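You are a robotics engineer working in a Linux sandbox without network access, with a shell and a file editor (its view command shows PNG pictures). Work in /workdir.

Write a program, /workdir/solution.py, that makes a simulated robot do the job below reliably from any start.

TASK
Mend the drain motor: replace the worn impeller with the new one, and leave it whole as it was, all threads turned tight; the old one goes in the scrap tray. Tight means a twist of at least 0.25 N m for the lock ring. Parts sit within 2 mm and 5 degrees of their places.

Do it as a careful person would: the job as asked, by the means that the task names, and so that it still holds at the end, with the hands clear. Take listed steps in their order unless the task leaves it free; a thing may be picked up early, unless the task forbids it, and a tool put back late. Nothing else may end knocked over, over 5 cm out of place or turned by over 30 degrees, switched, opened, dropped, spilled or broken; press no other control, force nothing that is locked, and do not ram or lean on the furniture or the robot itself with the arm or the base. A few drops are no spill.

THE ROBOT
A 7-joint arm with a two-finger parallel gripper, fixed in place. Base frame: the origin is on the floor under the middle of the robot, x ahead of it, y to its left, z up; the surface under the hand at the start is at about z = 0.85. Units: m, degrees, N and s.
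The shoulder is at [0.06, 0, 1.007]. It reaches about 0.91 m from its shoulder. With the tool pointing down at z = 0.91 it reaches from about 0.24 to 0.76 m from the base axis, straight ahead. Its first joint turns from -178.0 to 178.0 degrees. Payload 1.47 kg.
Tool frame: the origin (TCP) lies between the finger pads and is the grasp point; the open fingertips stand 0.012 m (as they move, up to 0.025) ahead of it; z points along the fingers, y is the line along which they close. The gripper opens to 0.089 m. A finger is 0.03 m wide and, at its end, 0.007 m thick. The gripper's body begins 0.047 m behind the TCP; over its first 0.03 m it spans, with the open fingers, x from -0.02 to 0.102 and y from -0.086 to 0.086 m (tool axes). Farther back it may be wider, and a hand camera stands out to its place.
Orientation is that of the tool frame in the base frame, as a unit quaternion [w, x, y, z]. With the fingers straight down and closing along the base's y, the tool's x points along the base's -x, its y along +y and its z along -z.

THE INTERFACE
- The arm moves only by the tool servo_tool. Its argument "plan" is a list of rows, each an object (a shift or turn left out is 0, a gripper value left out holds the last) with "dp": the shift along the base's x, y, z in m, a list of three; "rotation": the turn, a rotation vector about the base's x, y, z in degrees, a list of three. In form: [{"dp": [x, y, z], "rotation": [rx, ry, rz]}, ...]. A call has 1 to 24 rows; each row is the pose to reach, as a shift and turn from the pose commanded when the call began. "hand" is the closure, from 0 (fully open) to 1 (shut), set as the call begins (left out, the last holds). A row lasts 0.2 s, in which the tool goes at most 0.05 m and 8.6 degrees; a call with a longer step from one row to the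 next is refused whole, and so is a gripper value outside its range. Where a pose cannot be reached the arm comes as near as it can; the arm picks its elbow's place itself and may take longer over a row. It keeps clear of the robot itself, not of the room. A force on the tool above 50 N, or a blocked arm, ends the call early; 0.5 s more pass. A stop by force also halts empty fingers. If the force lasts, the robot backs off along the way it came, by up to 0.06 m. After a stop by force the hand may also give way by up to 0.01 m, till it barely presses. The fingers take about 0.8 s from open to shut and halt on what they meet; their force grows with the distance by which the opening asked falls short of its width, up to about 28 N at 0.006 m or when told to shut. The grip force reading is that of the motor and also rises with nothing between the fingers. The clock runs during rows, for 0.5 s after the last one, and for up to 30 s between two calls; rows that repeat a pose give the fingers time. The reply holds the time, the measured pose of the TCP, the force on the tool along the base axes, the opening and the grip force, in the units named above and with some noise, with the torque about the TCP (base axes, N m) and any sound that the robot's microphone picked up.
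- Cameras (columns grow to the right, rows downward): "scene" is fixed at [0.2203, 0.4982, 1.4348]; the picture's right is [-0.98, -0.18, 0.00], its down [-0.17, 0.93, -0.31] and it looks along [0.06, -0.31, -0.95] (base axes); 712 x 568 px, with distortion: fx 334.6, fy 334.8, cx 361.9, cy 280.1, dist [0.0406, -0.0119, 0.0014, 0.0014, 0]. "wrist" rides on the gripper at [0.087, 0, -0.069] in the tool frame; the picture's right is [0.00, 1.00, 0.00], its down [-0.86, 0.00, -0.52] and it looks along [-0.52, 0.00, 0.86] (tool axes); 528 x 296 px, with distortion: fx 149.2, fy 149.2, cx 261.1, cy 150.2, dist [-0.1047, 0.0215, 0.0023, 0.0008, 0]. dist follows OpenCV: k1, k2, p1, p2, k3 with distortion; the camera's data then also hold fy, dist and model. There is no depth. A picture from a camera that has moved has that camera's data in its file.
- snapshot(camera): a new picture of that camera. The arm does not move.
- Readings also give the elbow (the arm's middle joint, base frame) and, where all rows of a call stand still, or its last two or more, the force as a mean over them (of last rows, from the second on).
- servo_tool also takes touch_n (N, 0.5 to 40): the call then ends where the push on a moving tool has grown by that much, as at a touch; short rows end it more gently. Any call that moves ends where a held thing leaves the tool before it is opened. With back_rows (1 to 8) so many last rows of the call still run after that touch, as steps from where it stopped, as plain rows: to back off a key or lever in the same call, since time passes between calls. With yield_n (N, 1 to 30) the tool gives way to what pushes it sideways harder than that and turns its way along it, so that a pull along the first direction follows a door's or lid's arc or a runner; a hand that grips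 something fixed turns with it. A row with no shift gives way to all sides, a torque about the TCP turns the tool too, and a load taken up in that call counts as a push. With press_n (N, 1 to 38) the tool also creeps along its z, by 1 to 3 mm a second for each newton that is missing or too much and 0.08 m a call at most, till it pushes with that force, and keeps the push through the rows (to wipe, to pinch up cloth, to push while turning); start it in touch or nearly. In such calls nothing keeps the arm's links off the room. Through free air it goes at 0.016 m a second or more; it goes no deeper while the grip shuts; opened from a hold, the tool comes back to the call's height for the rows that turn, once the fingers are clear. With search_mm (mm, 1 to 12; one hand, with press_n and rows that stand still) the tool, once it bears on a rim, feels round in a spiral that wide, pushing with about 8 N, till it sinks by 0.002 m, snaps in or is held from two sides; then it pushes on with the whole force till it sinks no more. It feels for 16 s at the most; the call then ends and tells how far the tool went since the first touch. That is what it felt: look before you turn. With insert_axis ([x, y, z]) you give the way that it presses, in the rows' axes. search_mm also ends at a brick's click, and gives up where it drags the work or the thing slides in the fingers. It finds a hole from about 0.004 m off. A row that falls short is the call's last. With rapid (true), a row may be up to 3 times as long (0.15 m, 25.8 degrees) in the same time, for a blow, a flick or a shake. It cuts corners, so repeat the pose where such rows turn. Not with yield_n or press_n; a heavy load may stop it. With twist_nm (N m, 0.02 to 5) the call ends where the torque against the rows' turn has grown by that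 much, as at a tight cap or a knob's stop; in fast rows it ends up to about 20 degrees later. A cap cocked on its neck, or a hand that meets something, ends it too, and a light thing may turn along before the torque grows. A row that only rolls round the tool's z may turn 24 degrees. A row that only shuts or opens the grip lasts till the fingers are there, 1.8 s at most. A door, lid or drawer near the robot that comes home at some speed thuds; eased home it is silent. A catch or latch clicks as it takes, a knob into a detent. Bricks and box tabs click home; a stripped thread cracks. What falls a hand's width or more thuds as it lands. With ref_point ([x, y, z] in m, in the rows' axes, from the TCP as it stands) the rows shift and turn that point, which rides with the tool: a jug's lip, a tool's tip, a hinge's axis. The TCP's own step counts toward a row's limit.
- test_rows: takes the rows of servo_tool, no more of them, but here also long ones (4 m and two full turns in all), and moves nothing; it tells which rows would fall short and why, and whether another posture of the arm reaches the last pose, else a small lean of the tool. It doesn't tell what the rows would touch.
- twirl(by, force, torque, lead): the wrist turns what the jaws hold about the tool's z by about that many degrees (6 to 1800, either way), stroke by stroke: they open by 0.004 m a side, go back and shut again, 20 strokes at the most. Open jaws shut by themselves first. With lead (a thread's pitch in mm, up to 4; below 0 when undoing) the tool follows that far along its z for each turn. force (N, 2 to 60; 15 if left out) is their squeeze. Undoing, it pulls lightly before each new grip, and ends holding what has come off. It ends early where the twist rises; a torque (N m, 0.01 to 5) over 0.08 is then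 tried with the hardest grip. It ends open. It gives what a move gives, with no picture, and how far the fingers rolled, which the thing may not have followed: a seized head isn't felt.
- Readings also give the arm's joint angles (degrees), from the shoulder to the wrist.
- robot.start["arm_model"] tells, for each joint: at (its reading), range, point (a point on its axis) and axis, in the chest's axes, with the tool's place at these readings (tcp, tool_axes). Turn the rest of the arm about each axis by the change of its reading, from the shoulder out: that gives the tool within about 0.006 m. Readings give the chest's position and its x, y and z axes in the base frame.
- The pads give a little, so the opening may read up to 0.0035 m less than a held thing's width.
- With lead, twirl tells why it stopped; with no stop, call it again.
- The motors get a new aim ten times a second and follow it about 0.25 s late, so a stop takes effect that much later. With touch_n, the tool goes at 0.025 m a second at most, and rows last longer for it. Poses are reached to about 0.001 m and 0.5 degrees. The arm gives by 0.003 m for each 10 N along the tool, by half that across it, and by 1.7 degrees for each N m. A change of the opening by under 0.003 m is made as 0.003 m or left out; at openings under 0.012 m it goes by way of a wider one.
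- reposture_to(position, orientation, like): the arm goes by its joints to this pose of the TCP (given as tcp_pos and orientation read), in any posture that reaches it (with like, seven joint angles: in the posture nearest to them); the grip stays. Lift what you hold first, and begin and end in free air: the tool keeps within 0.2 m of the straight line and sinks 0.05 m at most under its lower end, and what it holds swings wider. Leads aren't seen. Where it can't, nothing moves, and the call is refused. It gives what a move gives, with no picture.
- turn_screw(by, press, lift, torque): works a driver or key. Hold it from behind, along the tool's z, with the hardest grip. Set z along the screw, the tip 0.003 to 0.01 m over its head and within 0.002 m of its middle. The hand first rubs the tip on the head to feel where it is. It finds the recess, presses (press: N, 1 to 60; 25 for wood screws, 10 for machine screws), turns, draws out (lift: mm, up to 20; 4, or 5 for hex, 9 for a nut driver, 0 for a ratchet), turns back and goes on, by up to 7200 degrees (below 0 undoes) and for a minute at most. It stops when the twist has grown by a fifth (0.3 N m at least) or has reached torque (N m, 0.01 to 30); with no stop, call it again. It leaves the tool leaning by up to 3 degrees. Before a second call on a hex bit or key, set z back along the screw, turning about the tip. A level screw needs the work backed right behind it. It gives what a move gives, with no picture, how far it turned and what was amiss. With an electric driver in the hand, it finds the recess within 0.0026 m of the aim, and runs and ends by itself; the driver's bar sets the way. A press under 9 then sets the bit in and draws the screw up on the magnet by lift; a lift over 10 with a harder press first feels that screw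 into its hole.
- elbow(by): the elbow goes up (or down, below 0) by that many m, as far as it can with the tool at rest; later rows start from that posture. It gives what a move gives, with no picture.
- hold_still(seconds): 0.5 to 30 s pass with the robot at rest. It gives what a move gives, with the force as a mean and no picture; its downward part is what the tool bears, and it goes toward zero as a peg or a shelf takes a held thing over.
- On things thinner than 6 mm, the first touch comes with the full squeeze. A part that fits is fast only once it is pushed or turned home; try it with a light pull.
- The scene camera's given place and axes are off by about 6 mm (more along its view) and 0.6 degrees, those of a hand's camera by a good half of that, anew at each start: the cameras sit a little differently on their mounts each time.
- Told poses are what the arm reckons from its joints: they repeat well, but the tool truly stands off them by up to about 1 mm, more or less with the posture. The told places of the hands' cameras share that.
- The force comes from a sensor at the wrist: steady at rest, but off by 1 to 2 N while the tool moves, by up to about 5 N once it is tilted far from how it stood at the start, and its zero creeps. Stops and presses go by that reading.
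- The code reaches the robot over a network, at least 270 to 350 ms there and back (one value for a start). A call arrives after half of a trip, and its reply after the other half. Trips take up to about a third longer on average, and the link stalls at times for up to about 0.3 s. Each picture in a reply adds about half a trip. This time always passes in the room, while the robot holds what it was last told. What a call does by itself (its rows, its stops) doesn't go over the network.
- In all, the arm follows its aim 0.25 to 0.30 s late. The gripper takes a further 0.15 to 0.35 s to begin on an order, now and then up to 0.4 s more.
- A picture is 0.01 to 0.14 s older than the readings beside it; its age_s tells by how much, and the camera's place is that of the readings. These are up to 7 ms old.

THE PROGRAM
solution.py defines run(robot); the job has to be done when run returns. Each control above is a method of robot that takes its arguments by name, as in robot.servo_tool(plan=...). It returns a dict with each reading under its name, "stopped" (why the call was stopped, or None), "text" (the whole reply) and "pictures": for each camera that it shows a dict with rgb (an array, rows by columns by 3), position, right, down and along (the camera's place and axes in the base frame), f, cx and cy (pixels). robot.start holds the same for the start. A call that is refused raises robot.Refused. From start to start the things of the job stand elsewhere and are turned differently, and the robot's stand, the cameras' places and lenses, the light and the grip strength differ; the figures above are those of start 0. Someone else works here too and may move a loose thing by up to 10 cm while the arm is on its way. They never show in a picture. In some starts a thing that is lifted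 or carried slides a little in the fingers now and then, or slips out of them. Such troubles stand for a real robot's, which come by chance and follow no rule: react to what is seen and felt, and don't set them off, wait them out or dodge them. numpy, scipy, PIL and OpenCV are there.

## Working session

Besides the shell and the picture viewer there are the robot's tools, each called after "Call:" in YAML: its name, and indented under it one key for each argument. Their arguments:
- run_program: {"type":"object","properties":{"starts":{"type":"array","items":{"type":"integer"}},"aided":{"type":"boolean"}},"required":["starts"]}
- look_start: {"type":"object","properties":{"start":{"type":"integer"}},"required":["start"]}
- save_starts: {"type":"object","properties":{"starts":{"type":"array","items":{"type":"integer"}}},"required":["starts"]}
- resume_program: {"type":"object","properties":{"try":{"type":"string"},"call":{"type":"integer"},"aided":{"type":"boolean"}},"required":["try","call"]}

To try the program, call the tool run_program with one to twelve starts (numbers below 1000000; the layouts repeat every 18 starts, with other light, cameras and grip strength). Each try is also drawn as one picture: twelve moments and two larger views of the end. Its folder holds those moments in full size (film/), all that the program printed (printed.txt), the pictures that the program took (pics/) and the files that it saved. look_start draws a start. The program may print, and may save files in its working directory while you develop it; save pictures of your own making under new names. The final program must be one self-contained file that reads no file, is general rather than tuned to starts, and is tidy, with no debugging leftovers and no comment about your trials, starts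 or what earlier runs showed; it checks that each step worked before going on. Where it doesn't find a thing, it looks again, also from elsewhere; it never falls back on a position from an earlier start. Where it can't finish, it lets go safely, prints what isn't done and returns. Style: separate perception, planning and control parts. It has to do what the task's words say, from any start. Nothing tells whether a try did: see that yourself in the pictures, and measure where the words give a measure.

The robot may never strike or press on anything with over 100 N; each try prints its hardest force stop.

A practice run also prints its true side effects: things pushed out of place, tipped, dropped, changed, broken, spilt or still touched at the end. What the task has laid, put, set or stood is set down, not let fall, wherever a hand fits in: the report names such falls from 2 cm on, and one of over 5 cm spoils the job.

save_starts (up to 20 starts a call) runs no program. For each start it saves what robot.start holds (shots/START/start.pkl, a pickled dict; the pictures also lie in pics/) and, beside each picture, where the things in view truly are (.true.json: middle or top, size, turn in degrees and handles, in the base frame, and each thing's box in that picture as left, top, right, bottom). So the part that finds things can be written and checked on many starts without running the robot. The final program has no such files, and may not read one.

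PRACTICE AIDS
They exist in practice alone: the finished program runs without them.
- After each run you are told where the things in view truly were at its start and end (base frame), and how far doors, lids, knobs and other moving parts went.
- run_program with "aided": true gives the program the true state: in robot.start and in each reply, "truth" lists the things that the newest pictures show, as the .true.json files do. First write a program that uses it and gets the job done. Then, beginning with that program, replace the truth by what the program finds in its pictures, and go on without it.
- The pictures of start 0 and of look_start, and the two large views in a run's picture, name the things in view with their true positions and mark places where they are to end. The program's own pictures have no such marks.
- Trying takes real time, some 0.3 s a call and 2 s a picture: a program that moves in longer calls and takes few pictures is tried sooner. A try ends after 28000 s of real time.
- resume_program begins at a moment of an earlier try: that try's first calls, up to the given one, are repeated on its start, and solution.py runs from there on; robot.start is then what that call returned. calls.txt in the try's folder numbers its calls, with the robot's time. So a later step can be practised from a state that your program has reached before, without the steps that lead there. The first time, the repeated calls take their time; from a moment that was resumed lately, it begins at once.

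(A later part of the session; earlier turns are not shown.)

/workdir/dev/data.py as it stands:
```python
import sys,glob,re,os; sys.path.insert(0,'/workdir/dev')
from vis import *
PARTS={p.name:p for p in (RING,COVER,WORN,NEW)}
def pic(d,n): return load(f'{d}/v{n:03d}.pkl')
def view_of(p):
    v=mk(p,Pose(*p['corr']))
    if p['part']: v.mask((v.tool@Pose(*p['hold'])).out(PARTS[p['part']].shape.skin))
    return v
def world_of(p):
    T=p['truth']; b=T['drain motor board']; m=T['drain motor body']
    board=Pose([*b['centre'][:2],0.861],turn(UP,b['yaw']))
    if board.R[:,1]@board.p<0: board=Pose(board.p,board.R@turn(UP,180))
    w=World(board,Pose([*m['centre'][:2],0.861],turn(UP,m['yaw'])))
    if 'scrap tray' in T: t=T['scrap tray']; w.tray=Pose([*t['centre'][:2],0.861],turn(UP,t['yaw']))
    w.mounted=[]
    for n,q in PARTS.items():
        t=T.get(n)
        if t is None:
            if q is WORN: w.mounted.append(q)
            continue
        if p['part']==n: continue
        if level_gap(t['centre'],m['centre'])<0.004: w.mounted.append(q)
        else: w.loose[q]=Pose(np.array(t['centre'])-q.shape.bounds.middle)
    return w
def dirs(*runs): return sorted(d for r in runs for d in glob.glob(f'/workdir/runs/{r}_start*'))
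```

View /workdir/runs/044_start4018/film.png

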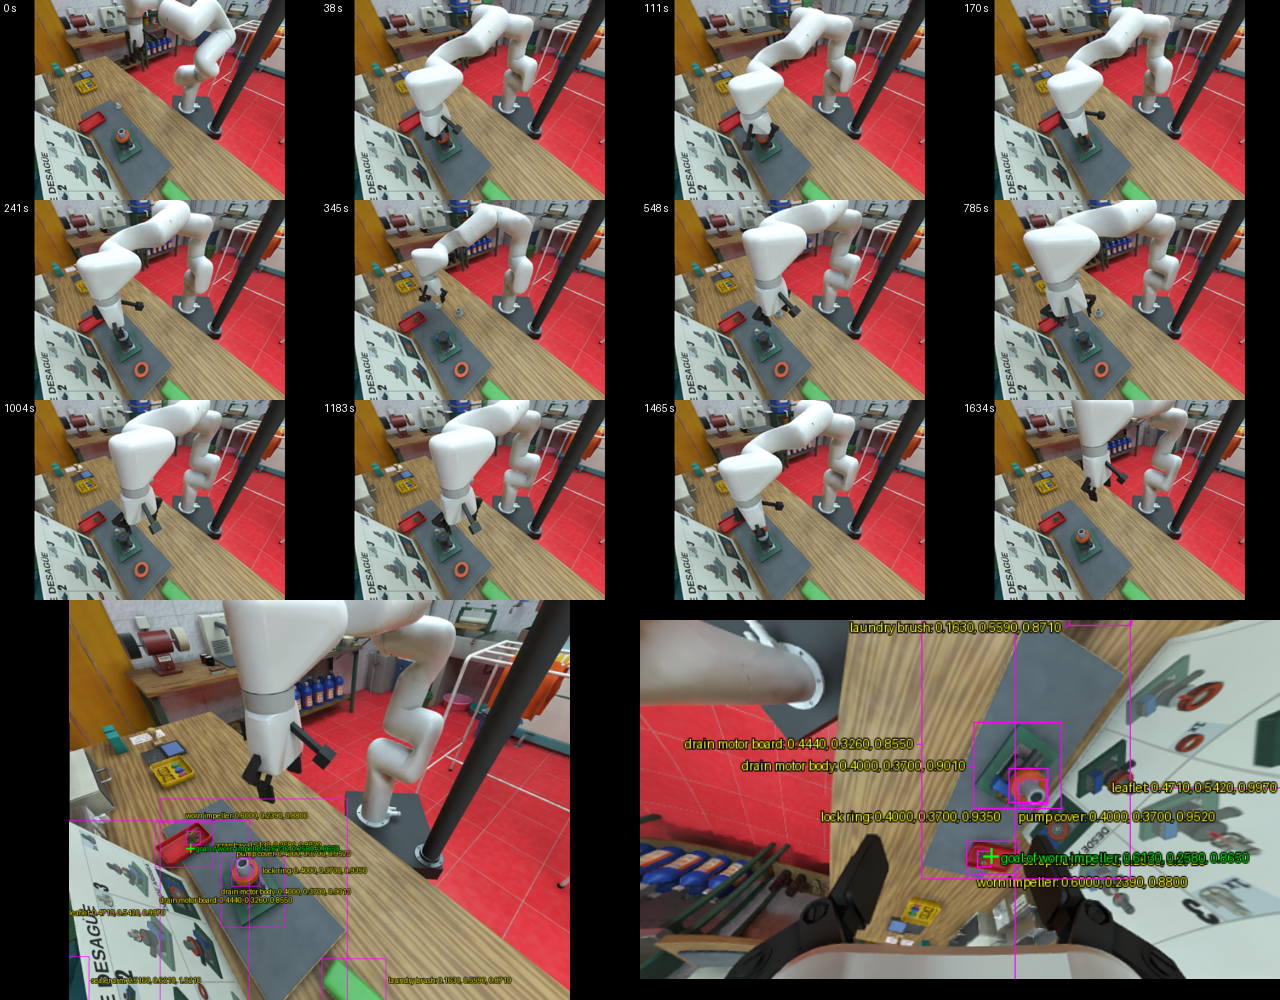

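View /workdir/runs/044_start4019/film.png

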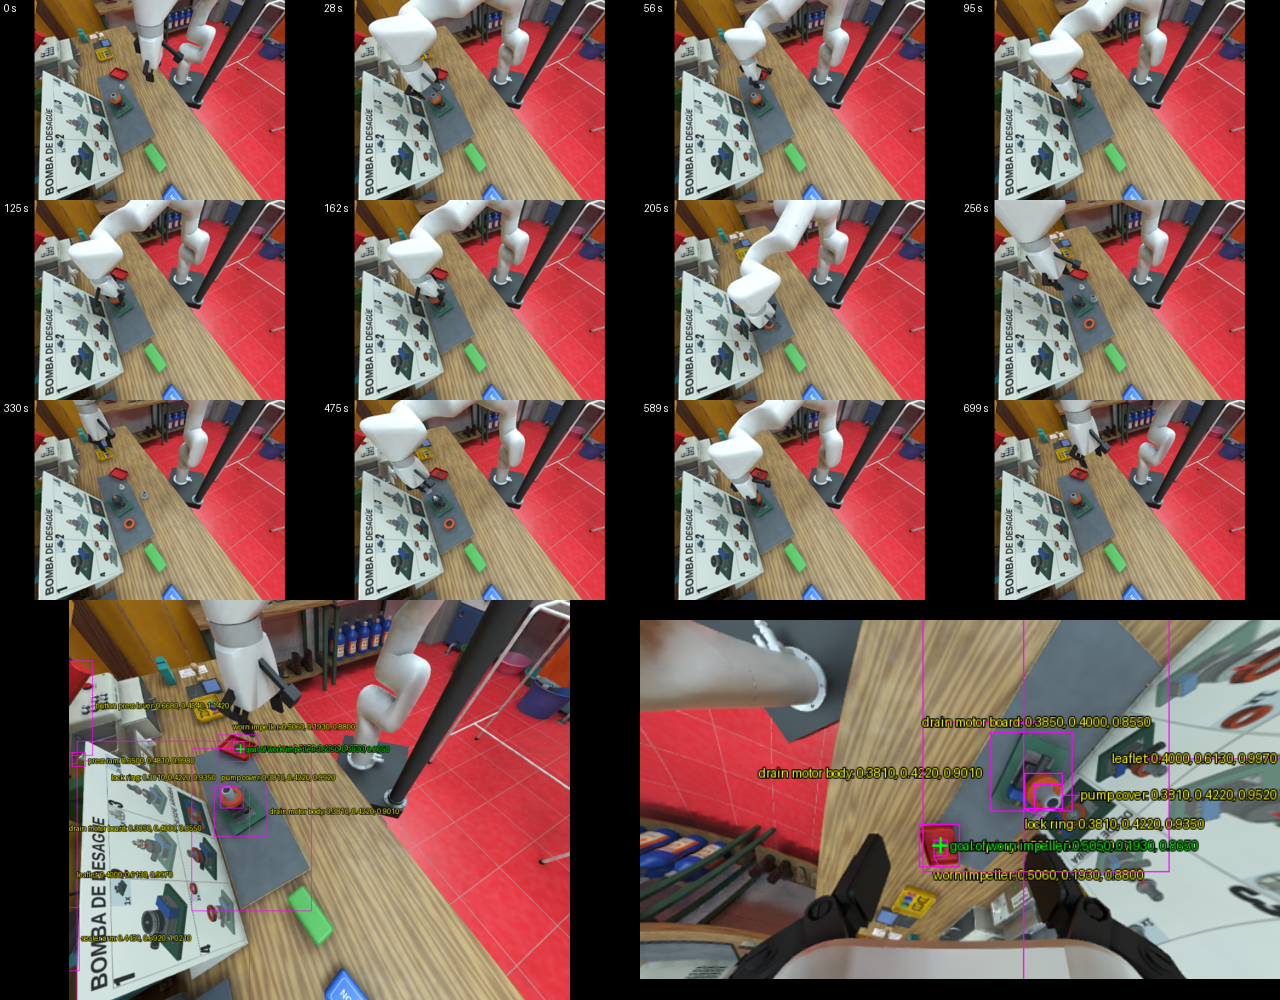

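```bash
cd /workdir && for s in 4018; do echo == $s; awk '{printf "%s:%d:%s ", $1,$2,substr($4,1,2)} END{print ""}' runs/044_start$s/calls.txt | fold -w 220 | tail -22; done; ls runs/044_start4018/pics | grep png | tr '\n' ' '; ls runs/044_start4018/film; sed -n 1443,1530p solution.py; sed -n 660,792p solution.py
```

```text
== 4018
e 94:248:sn 95:250:se 96:254:se 97:255:se 98:259:se 99:261:se 100:261:sn 101:265:se 102:269:se 103:270:se 104:272:se 105:276:se 106:276:sn 107:278:se 108:280:se 109:284:se 110:284:sn 111:288:se 112:288:sn 113:291:se 114:
293:se 115:295:se 116:296:sn 117:297:se 118:301:se 119:303:se 120:306:se 121:309:se 122:310:sn 123:312:se 124:315:se 125:317:se 126:318:se 127:320:se 128:322:se 129:325:se 130:326:sn 131:330:se 132:331:sn 133:344:se 134:
345:sn 135:349:se 136:349:sn 137:363:se 138:365:se 139:367:se 140:367:sn 141:368:se 142:372:se 143:374:se 144:375:se 145:379:se 146:380:se 147:382:se 148:386:se 149:387:re 150:390:se 151:390:sn 152:394:se 153:395:se 154:
398:se 155:399:sn 156:403:se 157:403:sn 158:417:se 159:417:sn 160:427:se 161:427:sn 162:432:se 163:434:se 164:434:sn 165:448:se 166:449:sn 167:458:se 168:458:sn 169:463:se 170:463:sn 171:477:se 172:477:sn 173:485:se 174:
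485:sn 175:490:se 176:492:se 177:493:sn 178:508:se 179:508:sn 180:519:se 181:520:sn 182:524:se 183:524:sn 184:539:se 185:540:sn 186:547:se 187:551:se 188:551:sn 189:562:se 190:562:sn 191:566:se 192:567:sn 193:578:se 194:
580:se 195:584:se 196:585:re 197:587:se 198:588:sn 199:591:se 200:591:sn 201:601:se 202:601:sn 203:606:se 204:608:se 205:608:sn 206:623:se 207:623:sn 208:632:se 209:633:sn 210:640:se 211:640:sn 212:645:se 213:647:se 214:
647:sn 215:661:se 216:661:sn 217:672:se 218:672:sn 219:677:se 220:677:sn 221:691:se 222:691:sn 223:697:se 224:697:sn 225:701:se 226:702:sn 227:715:se 228:718:se 229:718:sn 230:728:se 231:728:sn 232:732:se 233:733:sn 234:
741:se 235:743:se 236:747:se 237:748:re 238:751:se 239:751:sn 240:754:se 241:754:sn 242:763:se 243:764:sn 244:769:se 245:770:se 246:771:sn 247:785:se 248:785:sn 249:795:se 250:795:sn 251:803:se 252:804:sn 253:809:se 254:
811:se 255:811:sn 256:825:se 257:827:se 258:827:sn 259:838:se 260:838:sn 261:843:se 262:843:sn 263:858:se 264:858:sn 265:864:se 266:864:sn 267:869:se 268:869:sn 269:884:se 270:887:se 271:888:sn 272:899:se 273:900:se 274:
901:sn 275:905:se 276:905:sn 277:917:se 278:919:se 279:923:se 280:924:re 281:927:se 282:927:sn 283:931:se 284:931:sn 285:941:se 286:941:sn 287:946:se 288:948:se 289:948:sn 290:963:se 291:963:sn 292:974:se 293:974:sn 294:
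982:se 295:982:sn 296:987:se 297:989:se 298:989:sn 299:1004:se 300:1005:se 301:1005:sn 302:1017:se 303:1017:sn 304:1022:se 305:1022:sn 306:1037:se 307:1038:sn 308:1044:se 309:1044:sn 310:1048:se 311:1049:sn 312:1064:se 3
13:1067:se 314:1068:sn 315:1079:se 316:1080:se 317:1080:sn 318:1085:se 319:1085:sn 320:1098:se 321:1100:se 322:1104:se 323:1106:re 324:1108:se 325:1109:sn 326:1112:se 327:1112:sn 328:1122:se 329:1122:sn 330:1127:se 331:1
129:se 332:1129:sn 333:1143:se 334:1143:sn 335:1153:se 336:1153:sn 337:1161:se 338:1161:sn 339:1166:se 340:1168:se 341:1168:sn 342:1182:se 343:1183:sn 344:1194:se 345:1194:sn 346:1198:se 347:1198:sn 348:1212:se 349:1212:
sn 350:1220:se 351:1224:se 352:1224:sn 353:1235:se 354:1236:se 355:1236:sn 356:1241:se 357:1241:sn 358:1252:se 359:1253:se 360:1257:se 361:1259:re 362:1262:se 363:1262:sn 364:1265:se 365:1265:sn 366:1275:se 367:1276:sn 3
68:1280:se 369:1280:sn 370:1295:se 371:1297:se 372:1301:se 373:1301:sn 374:1302:se 375:1306:se 376:1308:se 377:1310:se 378:1312:se 379:1312:sn 380:1316:se 381:1319:se 382:1320:se 383:1322:se 384:1324:se 385:1326:se 386:1
329:se 387:1329:sn 388:1333:se 389:1334:sn 390:1345:se 391:1346:se 392:1349:se 393:1350:sn 394:1351:se 395:1355:se 396:1356:se 397:1358:se 398:1362:se 399:1363:sn 400:1364:se 401:1366:se 402:1369:se 403:1371:se 404:1372:
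se 405:1374:se 406:1376:se 407:1378:se 408:1378:sn 409:1383:se 410:1383:sn 411:1387:se 412:1387:sn 413:1392:se 414:1392:sn 415:1394:se 416:1396:se 417:1398:se 418:1399:sn 419:1400:se 420:1404:se 421:1405:se 422:1407:se 4
23:1411:se 424:1411:sn 425:1413:se 426:1414:se 427:1418:se 428:1420:se 429:1422:se 430:1423:se 431:1425:se 432:1428:se 433:1428:sn 434:1432:se 435:1433:sn 436:1437:se 437:1437:sn 438:1441:se 439:1442:sn 440:1444:se 441:1
445:se 442:1448:se 443:1448:sn 444:1450:se 445:1454:se 446:1456:se 447:1458:se 448:1462:se 449:1462:sn 450:1464:se 451:1465:se 452:1470:se 453:1472:se 454:1473:se 455:1475:se 456:1479:se 457:1481:se 458:1485:se 459:1487:
se 460:1492:se 461:1493:se 462:1498:se 463:1500:se 464:1504:se 465:1506:se 466:1510:se 467:1512:se 468:1517:se 469:1518:se 470:1523:se 471:1525:se 472:1529:se 473:1531:se 474:1535:se 475:1537:se 476:1542:se 477:1543:se 4
78:1548:se 479:1550:se 480:1555:se 481:1560:se 482:1563:se 483:1564:se 484:1569:se 485:1571:se 486:1576:se 487:1578:se 488:1580:se 489:1582:se 490:1585:se 491:1586:se 492:1587:se 493:1589:se 494:1590:se 495:1592:se 496:1
594:se 497:1596:se 498:1597:se 499:1599:se 500:1599:sn 501:1603:se 502:1604:sn 503:1608:se 504:1609:sn 505:1614:se 506:1614:sn 507:1623:se 508:1625:se 509:1630:se 510:1632:se 511:1633:re 
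000_scene.png 000_wrist.png 003_wrist.png 006_wrist.png 008_wrist.png 011_wrist.png 013_wrist.png 016_wrist.png 020_wrist.png 027_wrist.png 029_wrist.png 032_wrist.png 034_wrist.png 040_wrist.png 042_wrist.png 045_wrist.png 047_wrist.png 053_wrist.png 104_wrist.png 113_wrist.png 116_wrist.png 120_wrist.png 127_wrist.png 134_wrist.png 139_wrist.png 141_wrist.png 145_wrist.png 152_wrist.png 161_wrist.png 163_wrist.png 166_wrist.png 168_wrist.png 173_wrist.png 185_wrist.png 189_wrist.png 192_wrist.png 194_wrist.png 197_wrist.png 200_wrist.png 202_wrist.png 205_wrist.png 207_wrist.png 209_wrist.png 212_wrist.png 215_wrist.png 217_wrist.png 220_wrist.png 222_wrist.png 224_wrist.png 228_wrist.png 230_wrist.png 232_wrist.png 239_wrist.png 241_wrist.png 243_wrist.png 246_wrist.png 249_wrist.png 251_wrist.png 253_wrist.png 256_wrist.png 259_wrist.png 261_wrist.png 263_wrist.png 265_wrist.png 268_wrist.png 270_wrist.png 273_wrist.png 275_wrist.png 277_wrist.png 284_wrist.png 286_wrist.png 288_wrist.png 291_wrist.png 294_wrist.png 296_wrist.png 298_wrist.png 301_wrist.png 305_wrist.png 307_wrist.png 309_wrist.png 311_wrist.png 313_wrist.png 315_wrist.png 319_wrist.png 322_wrist.png 324_wrist.png 330_wrist.png 332_wrist.png 335_wrist.png 338_wrist.png 340_wrist.png 342_wrist.png 344_wrist.png 347_wrist.png 351_wrist.png 353_wrist.png 355_wrist.png 357_wrist.png 359_wrist.png 361_wrist.png 365_wrist.png 368_wrist.png 370_wrist.png 376_wrist.png 378_wrist.png 381_wrist.png 384_wrist.png 386_wrist.png 388_wrist.png 390_wrist.png 393_wrist.png 396_wrist.png 398_wrist.png 400_wrist.png 402_wrist.png 405_wrist.png 408_wrist.png 410_wrist.png 417_wrist.png 419_wrist.png 421_wrist.png 423_wrist.png 427_wrist.png 433_wrist.png 442_wrist.png 444_wrist.png 448_wrist.png 454_wrist.png 463_wrist.png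 465_wrist.png 467_wrist.png 470_wrist.png 474_wrist.png 480_wrist.png 489_wrist.png 491_wrist.png 493_wrist.png 495_wrist.png 499_wrist.png 505_wrist.png 558_wrist.png 560_wrist.png 562_wrist.png 564_wrist.png 00_0s.png
01_38s.png
02_111s.png
03_170s.png
04_241s.png
05_345s.png
06_548s.png
07_785s.png
08_1004s.png
09_1183s.png
10_1465s.png
11_1634s.png
    def find_motor_anew(self):
        world = self.world
        for view in self.overviews(world.motor.p):
            motor = find_motor([view], world.board, world.mounted)
            if motor:
                if level_gap(motor.p, world.motor.p) > 5 * MM:
                    world.motor = motor
                return
        raise Setback("the motor is not to be seen")

    def measure_motor(self):
        """Measures the motor from two sides. Gives the views."""
        world, shape = self.world, motor_shape(self.world.mounted)
        for _ in range(2):
            views = self.look_round(at_height(world.motor.p, world.head_top))
            guess = slid(views, shape, world.motor, square(9 * MM, 1.5 * MM))
            motor = settle_motor(views, turned_motor(views, guess), world.mounted)
            if match(views, head_shape(world.mounted), motor) > 0.38:
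                world.motor = motor
                return views
            self.find_motor_anew()
        raise Setback("the motor does not look as it should")

    def locate_tray(self, views=()):
        world = self.world
        for view in itertools.chain(views, self.overviews((world.tray or world.motor).p)):
            tray = find_tray([view], world.board)
            if tray:
                world.tray = tray
                return
        raise Setback("the scrap tray is not to be seen")

    def guesses(self, part):
        """Places worth a close look for a part: where it was last, then what overviews show."""
        world, tried = self.world, []
        last = world.loose.get(part)
        if last:
            yield last
        for view in self.overviews((last or world.motor).p):
            for other in PARTS:
                if other is not part and world.pose_of(other):
                    view.mask(world.pose_of(other).out(other.shape.skin))
            centre, half = (last.p, 0.25) if last else (world.board.p, 0.4)
            guess = scan(view, part, centre, half, world.floor, tried)
            if guess:
                tried.append(guess.p)
                yield guess.spun_like(last or guess)

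    def inspect(self, part, guess, looks=2):
        """Takes a close look for a part, and another if it lies well off the guess.
        Notes its pose and gives the views, or None if it is not there."""
        world = self.world
        world.loose[part] = guess
        views = self.look_round(guess.out(part.shape.bounds.middle) + 15 * MM * UP)
        del world.loose[part]
        if level_gap(guess.p, world.motor.p) < 0.04 and sits(views, part, world.seat(part)):
            world.mounted.append(part)
            return views
        for view, other in itertools.product(views, world.loose):
            view.mask(world.loose[other].out(other.shape.skin))
        pose = views and find_part(views, part, guess, world.floor)
        if not pose:
            return None
        if looks > 1 and level_gap(pose.p, guess.p) > 0.025:
            return self.inspect(part, pose, looks - 1)
        world.loose[part] = pose
        return views

    def locate(self, part):
        """Finds a part that is thought to be loose and measures its pose. Gives the views."""
        for guess in self.guesses(part):
            views = self.inspect(part, guess)
            if views:
                return views
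        raise Setback(f"the {part.name} is not to be seen")

    # Taking and setting down

    def push_out(self, part):
        """Pushes a part gently out of a tight place with the shut fingers."""
        world, arm = self.world, self.arm
        push = world.pushing(part, self.yaw)
        if push:
            tool, way = push
            self.open_to(0)
            self.go(tool.shifted(-APPROACH * tool.axis))
            if not arm.feel(tool, 4):
                arm.feel(tool.shifted(way), 4)
    seen = fit(views, shape, seat, (2, 2, 3, 3, 3, 0))[0]
    off = np.linalg.norm(seen.out(shape.bounds.middle) - seat.out(shape.bounds.middle))
    return off < 1.8 * MM and seen.tilt < 6 and match(views, shape, seen) > 0.4


def colour_share(views, part, pose):
    """How much of the place where a part is thought to be has the part's colour."""
    return float(chart(views, [part.colour], pose.out(part.body)).mean())


def halo(view, part, pose):
    """Points that lie just round a part in the picture."""
    middle = pose.out(part.shape.bounds.middle)
    circle = np.array([heading(angle) for angle in range(0, 360, 20)])
    return middle + 1.15 * part.shape.bounds.radius * circle @ swing(UP, view.camera.p - middle).T


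def candidates(view, part, centre, half, floor, turns):
    """Scores and poses in which one picture may show a part, the likeliest first. The function
    floor gives the height of what lies under a place, and NaN where the part is not sought."""
    tinted = cv2.GaussianBlur(view.shows(part.colour) * view.clear, (0, 0), 2.5)
    untinted = cv2.GaussianBlur((1 - view.shows(part.colour)) * view.clear, (0, 0), 2.5)
    tile, found = 16 * MM, []
    for corner in (centre + square(half, 2 * tile)).reshape(-1, 3):
        step = np.linalg.norm(corner - view.camera.p) * 1.6 / view.focal[0]
        spots = corner + square(tile, step).reshape(-1, 3)
        spots[:, 2] = floor(spots)
        spots = spots[np.isfinite(spots[:, 2])]
        if len(spots):
            tints = view.sample(tinted, view.project(spots[:, None] + part.body + 4 * MM * UP))
            spots = spots[tints.mean(axis=1) > 0.15]
        for R in turns if len(spots) else ():
            pose, shifts = part.shape.resting(R, spots.mean(axis=0)), spots - spots.mean(axis=0)
            inside = view.sample(tinted, view.project(pose.out(part.body) + shifts[:, None]))
            around = view.sample(untinted, view.project(halo(view, part, pose) + shifts[:, None]))
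            scores = (sweep([view], part.shape, pose, shifts) - 0.08 * (pose.tilt > 45)
                      + 0.4 * (inside.mean(axis=1) + around.mean(axis=1) - 1))
            found.append((scores.max(), pose.shifted(shifts[scores.argmax()])))
    return sorted(found, key=lambda entry: -entry[0])


def ranged(views, shape, pose, eye):
    """The pose, slid along the line of sight from an eye to where it fits all views best."""
    return slid(views, shape, pose, np.outer(np.arange(-25, 25.1, 1.5) * MM, unit(pose.p - eye)))


def measure(views, part, pose):
    """Settles a part's pose from pictures taken from several sides. Gives it and its score."""
    pose = fit(views, part.shape, rocked(views, part.shape, pose), (5, 5, 5, 8, 8, 0))[0]
    return pose, match(views, part.shape, pose) * min(1, colour_share(views, part, pose) / 0.5)


def stands_out(view, part, pose):
    """Whether a view has a part's edges at this pose, and other tones round it than on it."""
    own = np.median(view.sample(view.tones, view.project(pose.out(part.body))), axis=0)
    around = view.project(halo(view, part, pose))
    differs = np.linalg.norm((view.sample(view.tones, around) - own) * [1, 1, 0.6], axis=1) > 0.15
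    clear = view.sample(view.clear, around)
    return match([view], part.shape, pose) > 0.4 and differs @ clear > 0.65 * clear.sum()


def vane_angle(views, pose):
    """The turn about an upright impeller's axis that lays its x axis on one of the six vanes."""
    angles = np.radians(np.arange(0, 360, 2.0))
    spokes = np.outer(np.linspace(9, 15.5, 6), np.exp(1j * angles))
    points = np.dstack([spokes.real, spokes.imag, np.full(spokes.shape, 12.5)]) * MM
    ridge = np.zeros(len(angles))
    for view in views:
        bright = view.sample(view.rgb, view.project(pose.out(points))).sum(axis=2)
        bright -= (np.roll(bright, 6, axis=1) + np.roll(bright, -6, axis=1)) / 2
        behind = hidden_by(NEW.shape.solids[0], points.reshape(-1, 3), pose.into(view.camera.p))
        ridge += (bright * ~behind.reshape(bright.shape)).sum(axis=0)
    return float(np.degrees(np.angle(ridge @ np.exp(6j * angles))) / 6) - VANE_SWEEP


def borne(part, pose, floor):
    """Whether a part with this pose neither sinks into what is under it nor floats over it."""
    skin = pose.out(part.shape.skin)
    gaps = skin[:, 2].min() - floor(skin)
    return not ((gaps < -7 * MM).all() or (gaps > 8 * MM).all())


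def find_part(views, part, guess, floor):
    """A part's pose from close pictures, at or near a guess and in any attitude, or None.
    More is asked of one that does not stand out, most where wood grain could pass for it."""
    def merit(entry):
        return entry[1] - 0.2 * (not borne(part, entry[0], floor))

    near = slid(views, part.shape, guess, square(8 * MM, 1.5 * MM))
    found = [measure(views, part, ranged(views, part.shape, near, views[0].camera.p))]
    if merit(found[0]) < 0.76 or level_gap(found[0][0].p, guess.p) > 0.006:
        turns = attitudes((0, 30, 58, 87, 112, 140, 180), step=24)
        options = [ranged(views, part.shape, option, view.camera.p) for view in views
                   for _, option in candidates(view, part, guess.p, 0.04, floor, turns)[:40]]
        options.sort(key=lambda option: -match(views, part.shape, option))
        found += [measure(views, part, option) for option in options[:20]]
        pose, middle = max(found, key=merit)[0], part.shape.bounds.middle
        upright = Pose(pose.out(middle) - middle)
        upended = pose @ Pose(2 * middle, turn([1, 0, 0], 180))
        found += [measure(views, part, upright), measure(views, part, upended)]
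    pose, score = max(found, key=merit)[0].spun_like(guess), max(map(merit, found))
    if score < (0.45 if all(stands_out(view, part, pose) for view in views)
                else 0.62 if part.colour == "brown" else 0.52):
        return None
    ground = floor(pose.p[None])[0]
    if pose.tilt < 7 and abs(pose.p[2] - ground) < 2.5 * MM:
        pose = fit(views, part.shape, pose.stood_at(ground), (5, 5, 0, 0, 0, 0))[0]
        if part is NEW:
            pose = pose.spun(vane_angle(views, pose))
    return pose


def has_slid(view, part, hold):
    """Whether a view shows the held part higher or lower between the fingers than its hold."""
    slides = np.arange(-12, 12, 0.2) * MM
    scores = sweep([view], part.shape, view.tool @ hold, np.outer(slides, view.tool.axis))
    return scores.max() > 0.3 and abs(slides[scores.argmax()]) > 1.8 * MM


def scan(view, part, centre, half, floor, tried):
    """The likeliest pose of a part in a picture from afar, but for places tried, or None."""
    turns = attitudes((0, 30, 85, 112, 180), step=40)
    for score, pose in candidates(view, part, centre, half, floor, turns):
        if score > 0.45 and all(level_gap(pose.p, place) > 0.03 for place in tried):
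            return pose


def bare_spots(views, centre, colour):
    """Places round centre, on its level, that have nothing but one colour within 5 cm."""
    points = centre + square(0.3, 4 * MM)
    shown = chart(views, [colour], points).astype(np.float32)
    bare = cv2.blur(shown, (25, 25), borderType=cv2.BORDER_CONSTANT) > 0.985
    return points[::3, ::3][bare[::3, ::3]]
```

```bash
cd /workdir && python - <<'EOF'
from PIL import Image, ImageDraw
import glob
def sheet(files, out, crop, scale, cols):
    ims=[]
    for f in files:
        im=Image.open(f).convert('RGB').crop(crop)
        im=im.resize((int(im.width*scale),int(im.height*scale)),Image.LANCZOS)
        ImageDraw.Draw(im).text((4,4),f.split('/')[1][-4:]+' '+f.split('/')[-1][:3],fill=(255,255,0)); ims.append(im)
    w,h=ims[0].size; rows=(len(ims)+cols-1)//cols
    S=Image.new('RGB',(w*cols,h*rows))
    for i,im in enumerate(ims): S.paste(im,((i%cols)*w,(i//cols)*h))
    S.save(out)
d='runs/044_start4018/pics/'
sheet([d+f'{n:03d}_wrist.png' for n in (185,189,192,194,197,200,423,427,433,463,465,467)],'tmp/s4018.png',(130,20,400,250),1.5,4)
fs=sorted(glob.glob('runs/044_start4019/pics/*_wrist.png'))
print([f[-13:-10] for f in fs])
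EOF
```

```text
['000', '002', '005', '007', '010', '012', '015', '019', '026', '028', '034', '036', '039', '041', '047', '101', '110', '113', '117', '124', '132', '137', '139', '142', '144', '146', '148', '153', '160', '166', '171', '173', '178', '184', '186', '195', '197', '200', '202', '206', '213', '222', '224', '227', '229', '233', '240', '249', '251', '254', '256', '260', '266', '322', '324', '326', '328']
```

View /workdir/tmp/s4018.png

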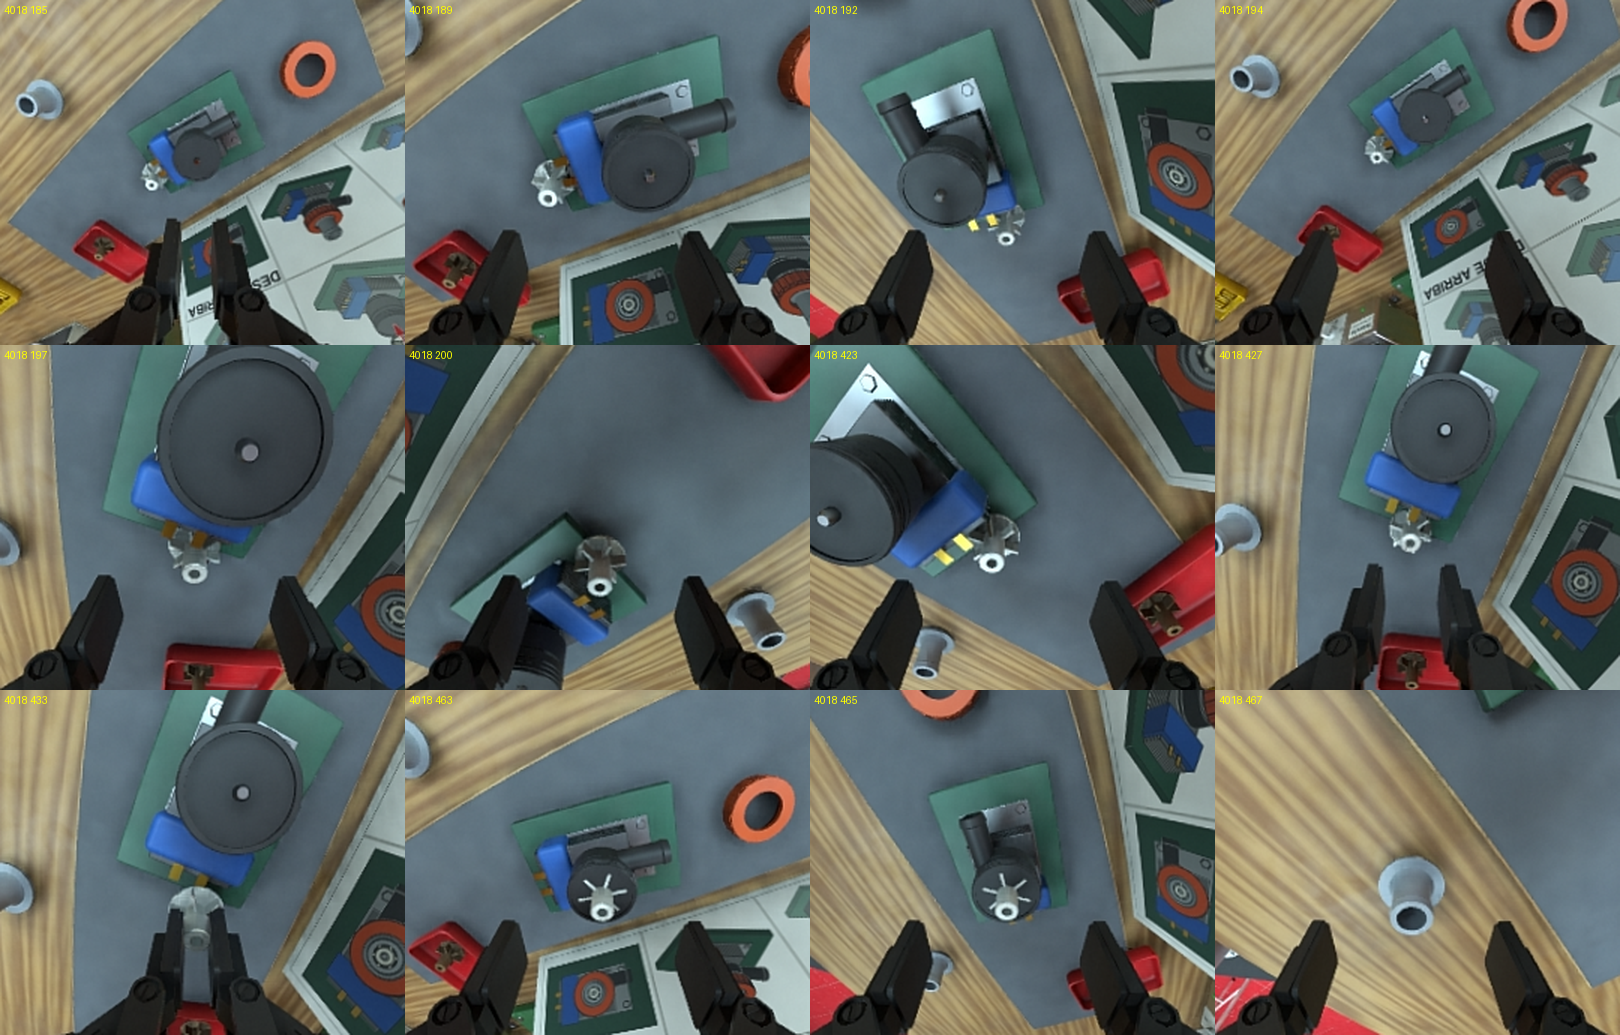

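```bash
cd /workdir && cat dev/replay.py; cat dev/tools.py | head -60; cat runs/044_start4018/pics/197_wrist.json; sed -n 376,560p solution.py; sed -n 795,835p solution.py; sed -n 933,950p solution.py
```

```text
import sys, json, glob, cv2, numpy as np
sys.path.insert(0, '/workdir/dev')
from sol import *
np.set_printoptions(precision=3, suppress=True, linewidth=170)
def load(run, n, cam, opening=0.08):
    f = f'/workdir/runs/{run}/pics/{n:03d}_wrist'
    p = json.load(open(f + '.json')); p['rgb'] = cv2.imread(f + '.png')[..., ::-1].copy()
    axes = np.c_[p['right'], p['down'], p['along']]
    u, _, vt = np.linalg.svd(axes); axes = u @ vt
    p['right'], p['down'], p['along'] = axes.T
    R = axes @ cam.nominal.R.T
    return cam.view(p, np.array(p['position']) - R @ CAMERA_PLACE, opening)
def numbers(run): return [int(f[-13:-10]) for f in sorted(glob.glob(f'/workdir/runs/{run}/pics/*_wrist.png'))]
def setup(run, xy):
    cam = WristCamera(); ns = numbers(run)
    views = [load(run, n, cam, 0.089) for n in ns[1:7]]
    board = find_board(views, np.array([xy[0], xy[1], 0.861]))
    parts = [WORN, COVER, RING]
    motor = find_motor(views[:1], board, parts)
    for _ in range(2): motor = cam.calibrate(views, head_shape(parts), motor)
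    board = find_board(views, board.p)
    w = World(board, settle_motor(views, turned_motor(views, motor), parts))
    return cam, w
def draw(view, shape, pose, z=5, half=45):
    c = view.project(pose.out(shape.bounds.middle)).astype(int)
    im = cv2.copyMakeBorder(view.rgb.astype(np.uint8), half, half, half, half, 0)[c[1]:c[1] + 2 * half, c[0]:c[0] + 2 * half]
    im = cv2.resize(im, None, fx=z, fy=z, interpolation=cv2.INTER_CUBIC)[..., ::-1].copy()
    pts, _ = view.outline(shape, pose)
    for p in (view.project(pose.out(pts)) - c + half + 0.5) * z: cv2.circle(im, tuple(p.astype(int)), 1, (0, 255, 0), -1)
    return im
import sys,pickle,cv2,numpy as np
def load(f): return pickle.load(open(f,'rb'))
def proj(p,P):
    d=np.asarray(P,float)-p['position']
    x=d@p['right']; y=d@p['down']; z=d@p['along']
    x=x/z;y=y/z
    k1,k2,p1,p2,k3=p['dist']
    r2=x*x+y*y; g=1+k1*r2+k2*r2*r2+k3*r2**3
    return np.stack([p['f']*(x*g+2*p1*x*y+p2*(r2+2*x*x))+p['cx'],p['fy']*(y*g+p1*(r2+2*y*y)+2*p2*x*y)+p['cy']],-1)
def aim(p,P,half=0.04,n=450,up=(0,0,1)):
    """virtual pinhole view toward P, half-width in m at P"""
    P=np.asarray(P,float); a=P-p['position']; a/=np.linalg.norm(a)
    r=np.cross(a,up)
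    if np.linalg.norm(r)<0.15: r=-np.asarray(p['right'])+a*(a@p['right'])
    r/=np.linalg.norm(r); d=np.cross(a,r)
    t=np.linspace(-half,half,n); X,Y=np.meshgrid(t,t)
    uv=proj(p,P+X[...,None]*r+Y[...,None]*d).astype(np.float32)
    return cv2.remap(p['rgb'][...,::-1].copy(),uv[...,0],uv[...,1],cv2.INTER_CUBIC)
def tile(ims,cols,out='tmp/a.png',labels=None):
    ims=[np.ascontiguousarray(i) for i in ims]
    if labels:
        for i,l in zip(ims,labels): cv2.putText(i,str(l),(4,14),0,0.5,(0,255,255),1)
    while len(ims)%cols: ims.append(ims[0]*0)
    cv2.imwrite(out,np.vstack([np.hstack(ims[i:i+cols]) for i in range(0,len(ims),cols)]))
{"position": [0.3851, 0.3635, 1.0009], "right": [0.5128, 0.8585, 0.0009], "down": [0.736, -0.4401, 0.5145], "along": [0.4421, -0.2632, -0.8575], "f": 149.2, "cx": 261.1, "cy": 150.2, "fy": 149.2, "dist": [-0.1047, 0.0215, 0.0023, 0.0008, 0], "model": "radial", "age_s": 0.023}
class View:
    """One picture, with the pose of the camera that took it."""

    def __init__(self, picture, camera):
        self.camera = camera
        self.focal = np.array([picture["f"], picture.get("fy", picture["f"])])
        self.centre = np.array([picture["cx"], picture["cy"]])
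        self.dist = np.array(picture.get("dist", np.zeros(5)), float)
        self.rgb = cv2.GaussianBlur(picture["rgb"].astype(np.float32), (0, 0), 0.55)
        self.clear = np.ones(self.rgb.shape[:2], np.float32)
        self.tones = self._tones()
        self.grain, self.noise = self._grain()

    def _tones(self):
        log = np.log(cv2.GaussianBlur(self.rgb, (0, 0), 0.6) + 4)
        tones = np.dstack([log[..., 0] - log[..., 1], log[..., 2] - log[..., 1], log.max(axis=2)])
        wood = (np.abs(tones[..., :2] - WOOD_TINT) < 0.17).all(axis=2)
        measure = np.median(tones[wood], axis=0) if wood.mean() > 0.02 else [*WOOD_TINT, 5.0]
        return (tones - measure + [*WOOD_TINT, 0]).astype(np.float32)

    def _grain(self):
        """The direction of the edge at each pixel, as the cosine and sine of twice its angle."""
        dx, dy = (cv2.Scharr(self.rgb, -1, *order) / 32 for order in ((1, 0), (0, 1)))
        xx, yy, xy = (dx * dx).sum(axis=2), (dy * dy).sum(axis=2), (dx * dy).sum(axis=2)
        noise = np.sqrt(np.percentile(xx + yy, 25))
        power = xx + yy + (2 * noise) ** 2 + (0.04 * self.rgb.mean()) ** 2
        return np.dstack([(xx - yy) / power, 2 * xy / power]).astype(np.float32), noise

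    def project(self, points, camera=None):
        seen = (camera or self.camera).into(points)
        x, y = (np.clip(seen[..., k] / np.maximum(seen[..., 2], 1e-3), -4, 4) for k in (0, 1))
        k1, k2, p1, p2, k3 = self.dist
        r2 = x * x + y * y
        bend = 1 + r2 * (k1 + r2 * (k2 + r2 * k3))
        return np.stack([x * bend + 2 * p1 * x * y + p2 * (r2 + 2 * x * x),
                         y * bend + p1 * (r2 + 2 * y * y) + 2 * p2 * x * y],
                        axis=-1) * self.focal + self.centre

    @staticmethod
    def sample(image, pixels, method=cv2.INTER_LINEAR):
        grid = np.clip(pixels, -9, 9999).astype(np.float32).reshape(-1, pixels.shape[-2], 2)
        return cv2.remap(image, grid, None, method).reshape(pixels.shape[:-1] + image.shape[2:])

    def mask(self, points):
        """Disregards what lies behind a body, given as points on it."""
        points = points[self.camera.into(points)[:, 2] > 5 * MM]
        if len(points) > 2:
            hull = cv2.convexHull(np.round(self.project(points)).astype(np.int32))
            cv2.fillConvexPoly(self.clear, hull, 0)
            cv2.polylines(self.clear, [hull], True, 0, 3)

    def shows(self, colour):
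        """An image that is 1 where the picture has that colour."""
        low, high = np.array(COLOURS[colour], np.float32).T
        within = np.minimum(self.tones - low, high - self.tones).min(axis=2)
        return np.clip(0.5 + within / 0.06, 0, 1)

    def outline(self, shape, pose, spacing=1.5):
        """A shape's visible edge points, so many pixels apart, and their normals in the picture."""
        distance = np.linalg.norm(pose.out(shape.bounds.middle) - self.camera.p)
        points, tangents = shape.edges(pose, self.camera.p, spacing * distance / self.focal[0])
        along = unit(self.project(pose.out(points + 0.1 * MM * tangents))
                     - self.project(pose.out(points)))
        return points, np.c_[-along[:, 1], along[:, 0]]

    def agreement(self, points, normals):
        """For each point, how well the picture has an edge with that normal: -1 to 1."""
        pixels = self.project(points)
        doubled = np.c_[normals[:, 0] ** 2 - normals[:, 1] ** 2, 2 * normals.prod(axis=1)]
        clear = self.sample(self.clear, pixels)
        return (self.sample(self.grain, pixels) * doubled).sum(axis=-1) * clear, clear

    def nearest_edges(self, pixels, normals, reach):
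        """Where the picture has an edge along each normal, and how much to trust it."""
        steps = np.arange(-reach - 1, reach + 1.01, 0.25)
        sideways = np.c_[normals[:, 1], -normals[:, 0]]
        lines = pixels[:, None] + steps[:, None] * normals[:, None]
        profile = sum(self.sample(self.rgb, lines + k * sideways[:, None], cv2.INTER_CUBIC)
                      for k in (-0.8, 0, 0.8)) / 3
        slope, steps = np.linalg.norm(profile[:, 4:] - profile[:, :-4], axis=2), steps[2:-2]
        before, here, after = slope[:, :-2], slope[:, 1:-1], slope[:, 2:]
        merit = here * (here >= before) * (here >= after) * np.exp(-(steps[1:-1] / reach) ** 2)
        best = np.arange(len(pixels)), merit.argmax(axis=1)
        before, here, after = before[best], here[best], after[best]
        offset = steps[1:-1][best[1]] + 0.125 * (before - after) / np.minimum(
            before - 2 * here + after, -1e-6)
        trust = here ** 2 / (here ** 2 + (4 * self.noise + 4) ** 2) * (merit[best] > 0)
        trust *= self.sample(self.clear, lines).min(axis=1) > 0.99
        return pixels + np.clip(offset, -reach, reach)[:, None] * normals, trust


def sweep(views, shape, pose, shifts):
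    """For each shift of a pose, how well the pictures bear out a shape there:
    about 0.7 where it is, and 0 on average elsewhere."""
    agreed, seen, whole = np.zeros(len(shifts)), np.zeros(len(shifts)), 1
    for view in views:
        points, normals = view.outline(shape, pose)
        if len(points):
            agreement, clear = view.agreement(pose.out(points) + shifts[:, None], normals)
            agreed, seen = agreed + agreement.sum(axis=1), seen + clear.sum(axis=1)
            whole += len(points)
    return agreed / np.maximum(seen, 0.5 * whole)


def match(views, shape, pose):
    return float(sweep(views, shape, pose, np.zeros((1, 3)))[0])


def square(half, step):
    """A level grid of shifts, rows by columns."""
    line = np.arange(-round(half / step), round(half / step) + 1) * step
    return np.dstack([*np.meshgrid(line, line), np.zeros((len(line),) * 2)])


def slid(views, shape, pose, shifts):
    """The pose after the best of these shifts."""
    shifts = shifts.reshape(-1, 3)
    return pose.shifted(shifts[sweep(views, shape, pose, shifts).argmax()])


def rocked(views, shape, pose):
    """The pose after a few swings about the shape's middle and small shifts, each the best."""
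    middle = shape.bounds.middle
    shifts = np.array(list(itertools.product(np.arange(-3, 3.1, 1.5) * MM, repeat=3)))
    for angle in (12, 9, 5):
        poses = [pose @ Pose(middle - R @ middle, R) for R in attitudes((0, angle), step=60)]
        scores = np.array([sweep(views, shape, option, shifts) for option in poses])
        best, shift = np.unravel_index(scores.argmax(), scores.shape)
        pose = poses[best].shifted(shifts[shift])
    return pose


def nudged(pose, step):
    """A pose shifted by step[:3] (mm) and turned about its own axes by step[3:] (degrees)."""
    return Pose(pose.p + step[:3] * MM,
                pose.R @ Rotation.from_rotvec(step[3:], degrees=True).as_matrix())


def fit(views, shape, pose, slack, mount_slack=(0,) * 6, hints=()):
    """Lays a shape's edges on those of the pictures. The slacks tell how far the pose and the
    camera's mount may be off, as in nudged; hints tell where each picture alone has the shape.
    Gives the pose and the correction of the mount."""
    slack = np.array([*slack, *mount_slack], float)
    free = slack > 0

    def unpack(x):
        step = np.zeros(12)
        step[free] = x * slack[free]
        return nudged(pose, step[:6]), nudged(Pose([0, 0, 0]), step[6:])

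    def misfit(x, pairs, scale):
        place, mount = unpack(x)
        gaps = [((view.project(place.out(points), view.camera @ mount) - targets) * normals).sum(1)
                for view, points, normals, targets, _ in pairs]
        gaps, trust = np.concatenate(gaps), np.concatenate([pair[-1] for pair in pairs])
        return np.r_[np.sign(gaps) * np.sqrt(trust * np.log1p((gaps / scale) ** 2)), x]

    x = np.zeros(free.sum())
    for reach in (2.5, 2, 1.5, 1.2, 1.2):
        place, mount = unpack(x)
        pairs = []
        for view, guess in zip(views, hints or [place] * len(views)):
            points, normals = view.outline(shape, guess)
            if len(points):
                pixels = view.project(guess.out(points), view.camera @ mount)
                pairs.append((view, points, normals, *view.nearest_edges(pixels, normals, reach)))
        if pairs:
            x = least_squares(misfit, x, args=(pairs, 3.0 if hints else 0.5), method="lm",
                              max_nfev=8 * len(x)).x
        hints = ()
    return unpack(x)


def chart(views, colours, points):
    """How much of any of these colours the pictures show at points on a surface, 0 to 1."""
    total = seen = 0.0
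    for view in views:
        pixels = view.project(points)
        clear = view.sample(view.clear, pixels)
        shown = np.max([view.shows(colour) for colour in colours], axis=0)
        total, seen = total + clear * view.sample(shown, pixels), seen + clear
    return total / np.maximum(seen, 1)


class WristCamera:
    """Turns the wrist camera's pictures into views. Its place is reckoned from the tool's,
    with the correction of its mount that the calibration finds."""

    def __init__(self):
        right = [0, 1, 0]
        self.nominal = Pose(CAMERA_PLACE, np.c_[right, np.cross(CAMERA_AXIS, right), CAMERA_AXIS])
        self.correction = Pose([0, 0, 0])

    def view(self, picture, tcp, opening):
        axes = np.c_[picture["right"], picture["down"], picture["along"]]
        tool = Pose(tcp, axes @ self.nominal.R.T)
        view = View(picture, tool @ self.nominal @ self.correction)
        view.tool = tool
        for box in hand_boxes(opening):
            view.mask(tool.out(box.skin(10 * MM)))
        return view

    def calibrate(self, views, shape, pose):
        """Corrects the mount from views all round a shape at a known height. Gives its pose."""
        hints = [slid([view], shape, pose, square(18 * MM, 1.2 * MM)) for view in views]
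        pose, step = fit(views, shape, pose, (10, 10, 0, 0, 0, 0), (3, 3, 3, 0.5, 0.5, 0.5), hints)
        self.correction = self.correction @ step
        for view in views:
            view.camera = view.camera @ step
        return pose


# ======================================================================================
# Planning
# ======================================================================================

SHOULDER = np.array([0.06, 0.0, 1.007])
BENCH_HEIGHT = 0.85
DOWNWARD = np.diag([-1.0, 1.0, -1.0])
EASY_ROLL = -70
TRAVEL_MARGIN = 15 * MM
APPROACH = 50 * MM


class Setback(Exception):
        return bool(pose) and level_gap(pose.p, self.motor.p) > 0.1

    def floor(self, points):
        """The height of what a part would lie on at these places; NaN off the working area."""
        heights = np.where(near_board(self.board, 0)(points), self.bench_height, np.nan)
        tops = [(self.board, BOARD, 0), (self.tray, TRAY, TRAY_FLOOR)]
        tops += [(self.motor, box, box.high[2]) for box in (BASE, PLATE, STACK, COIL, HEAD)]
        for pose, box, top in tops:
            if pose:
                over = (np.abs(pose.into(points) - box.middle) < box.half)[..., :2].all(axis=-1)
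                heights[over] = pose.p[2] + top
        return heights

    def under(self, point):
        """An upright pose on whatever lies under a point."""
        return Pose(at_height(point, np.fmax(self.floor(point[None])[0], self.bench_height)))

    def obstacles(self, skip=()):
```

```bash
cd /workdir && cat dev/bench3.py | head -70; ls -la dev/*.pkl; ls runs/0{2,3}*/v001.pkl | wc -l
```

```text
# best scores of find_part where the part is absent
from data import *
import sol, multiprocessing as mp, collections
from bench import cases
cv2.setNumThreads(1)
def one(a):
    k,(d,n,name)=a
    ps=[pic(d,n-1),pic(d,n)]
    try: w=world_of(ps[1])
    except KeyError: return
    views=[view_of(p) for p in ps]; rng=np.random.default_rng(k); c=np.array(ps[1]['truth'][name]['centre'])
    part=list(PARTS.values())[int(rng.integers(4))]
    if k%5==0 and part not in w.mounted: pass
    g=w.under(c+rng.uniform(0,0.06)*heading(rng.uniform(0,360)))
    t=ps[1]['truth'].get(part.name)
    if t and level_gap(t['centre'],g.p)<0.12: return
    log=[]; f=sol.measure
    def m(*a):
        r=f(*a); log.append(r); return r
    sol.measure=m; sol.find_part(views,part,g,w.floor); sol.measure=f
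    pose,s=max(((p,s-0.2*(not borne(part,p,w.floor))) for p,s in log),key=lambda e:e[1])
    return part.name,round(s,2),all(stands_out(v,part,pose) for v in views),round(min(match([v],part.shape,pose) for v in views),2),name,d[14:],n
if __name__=='__main__':
    cs=list(enumerate(cases()))[::int(sys.argv[1])]; R=collections.defaultdict(list)
    with mp.Pool(2) as P:
        for r in P.imap(one,cs):
            if r: R[r[0]].append(r[1:])
    for k,v in R.items():
        v.sort(reverse=True); print(k,len(v),[x[0] for x in v[:12]]); [print('   ',x) for x in v[:3]]
-rw-r--r-- 1 agent agent 2045 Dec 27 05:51 dev/pairs.pkl
70
```

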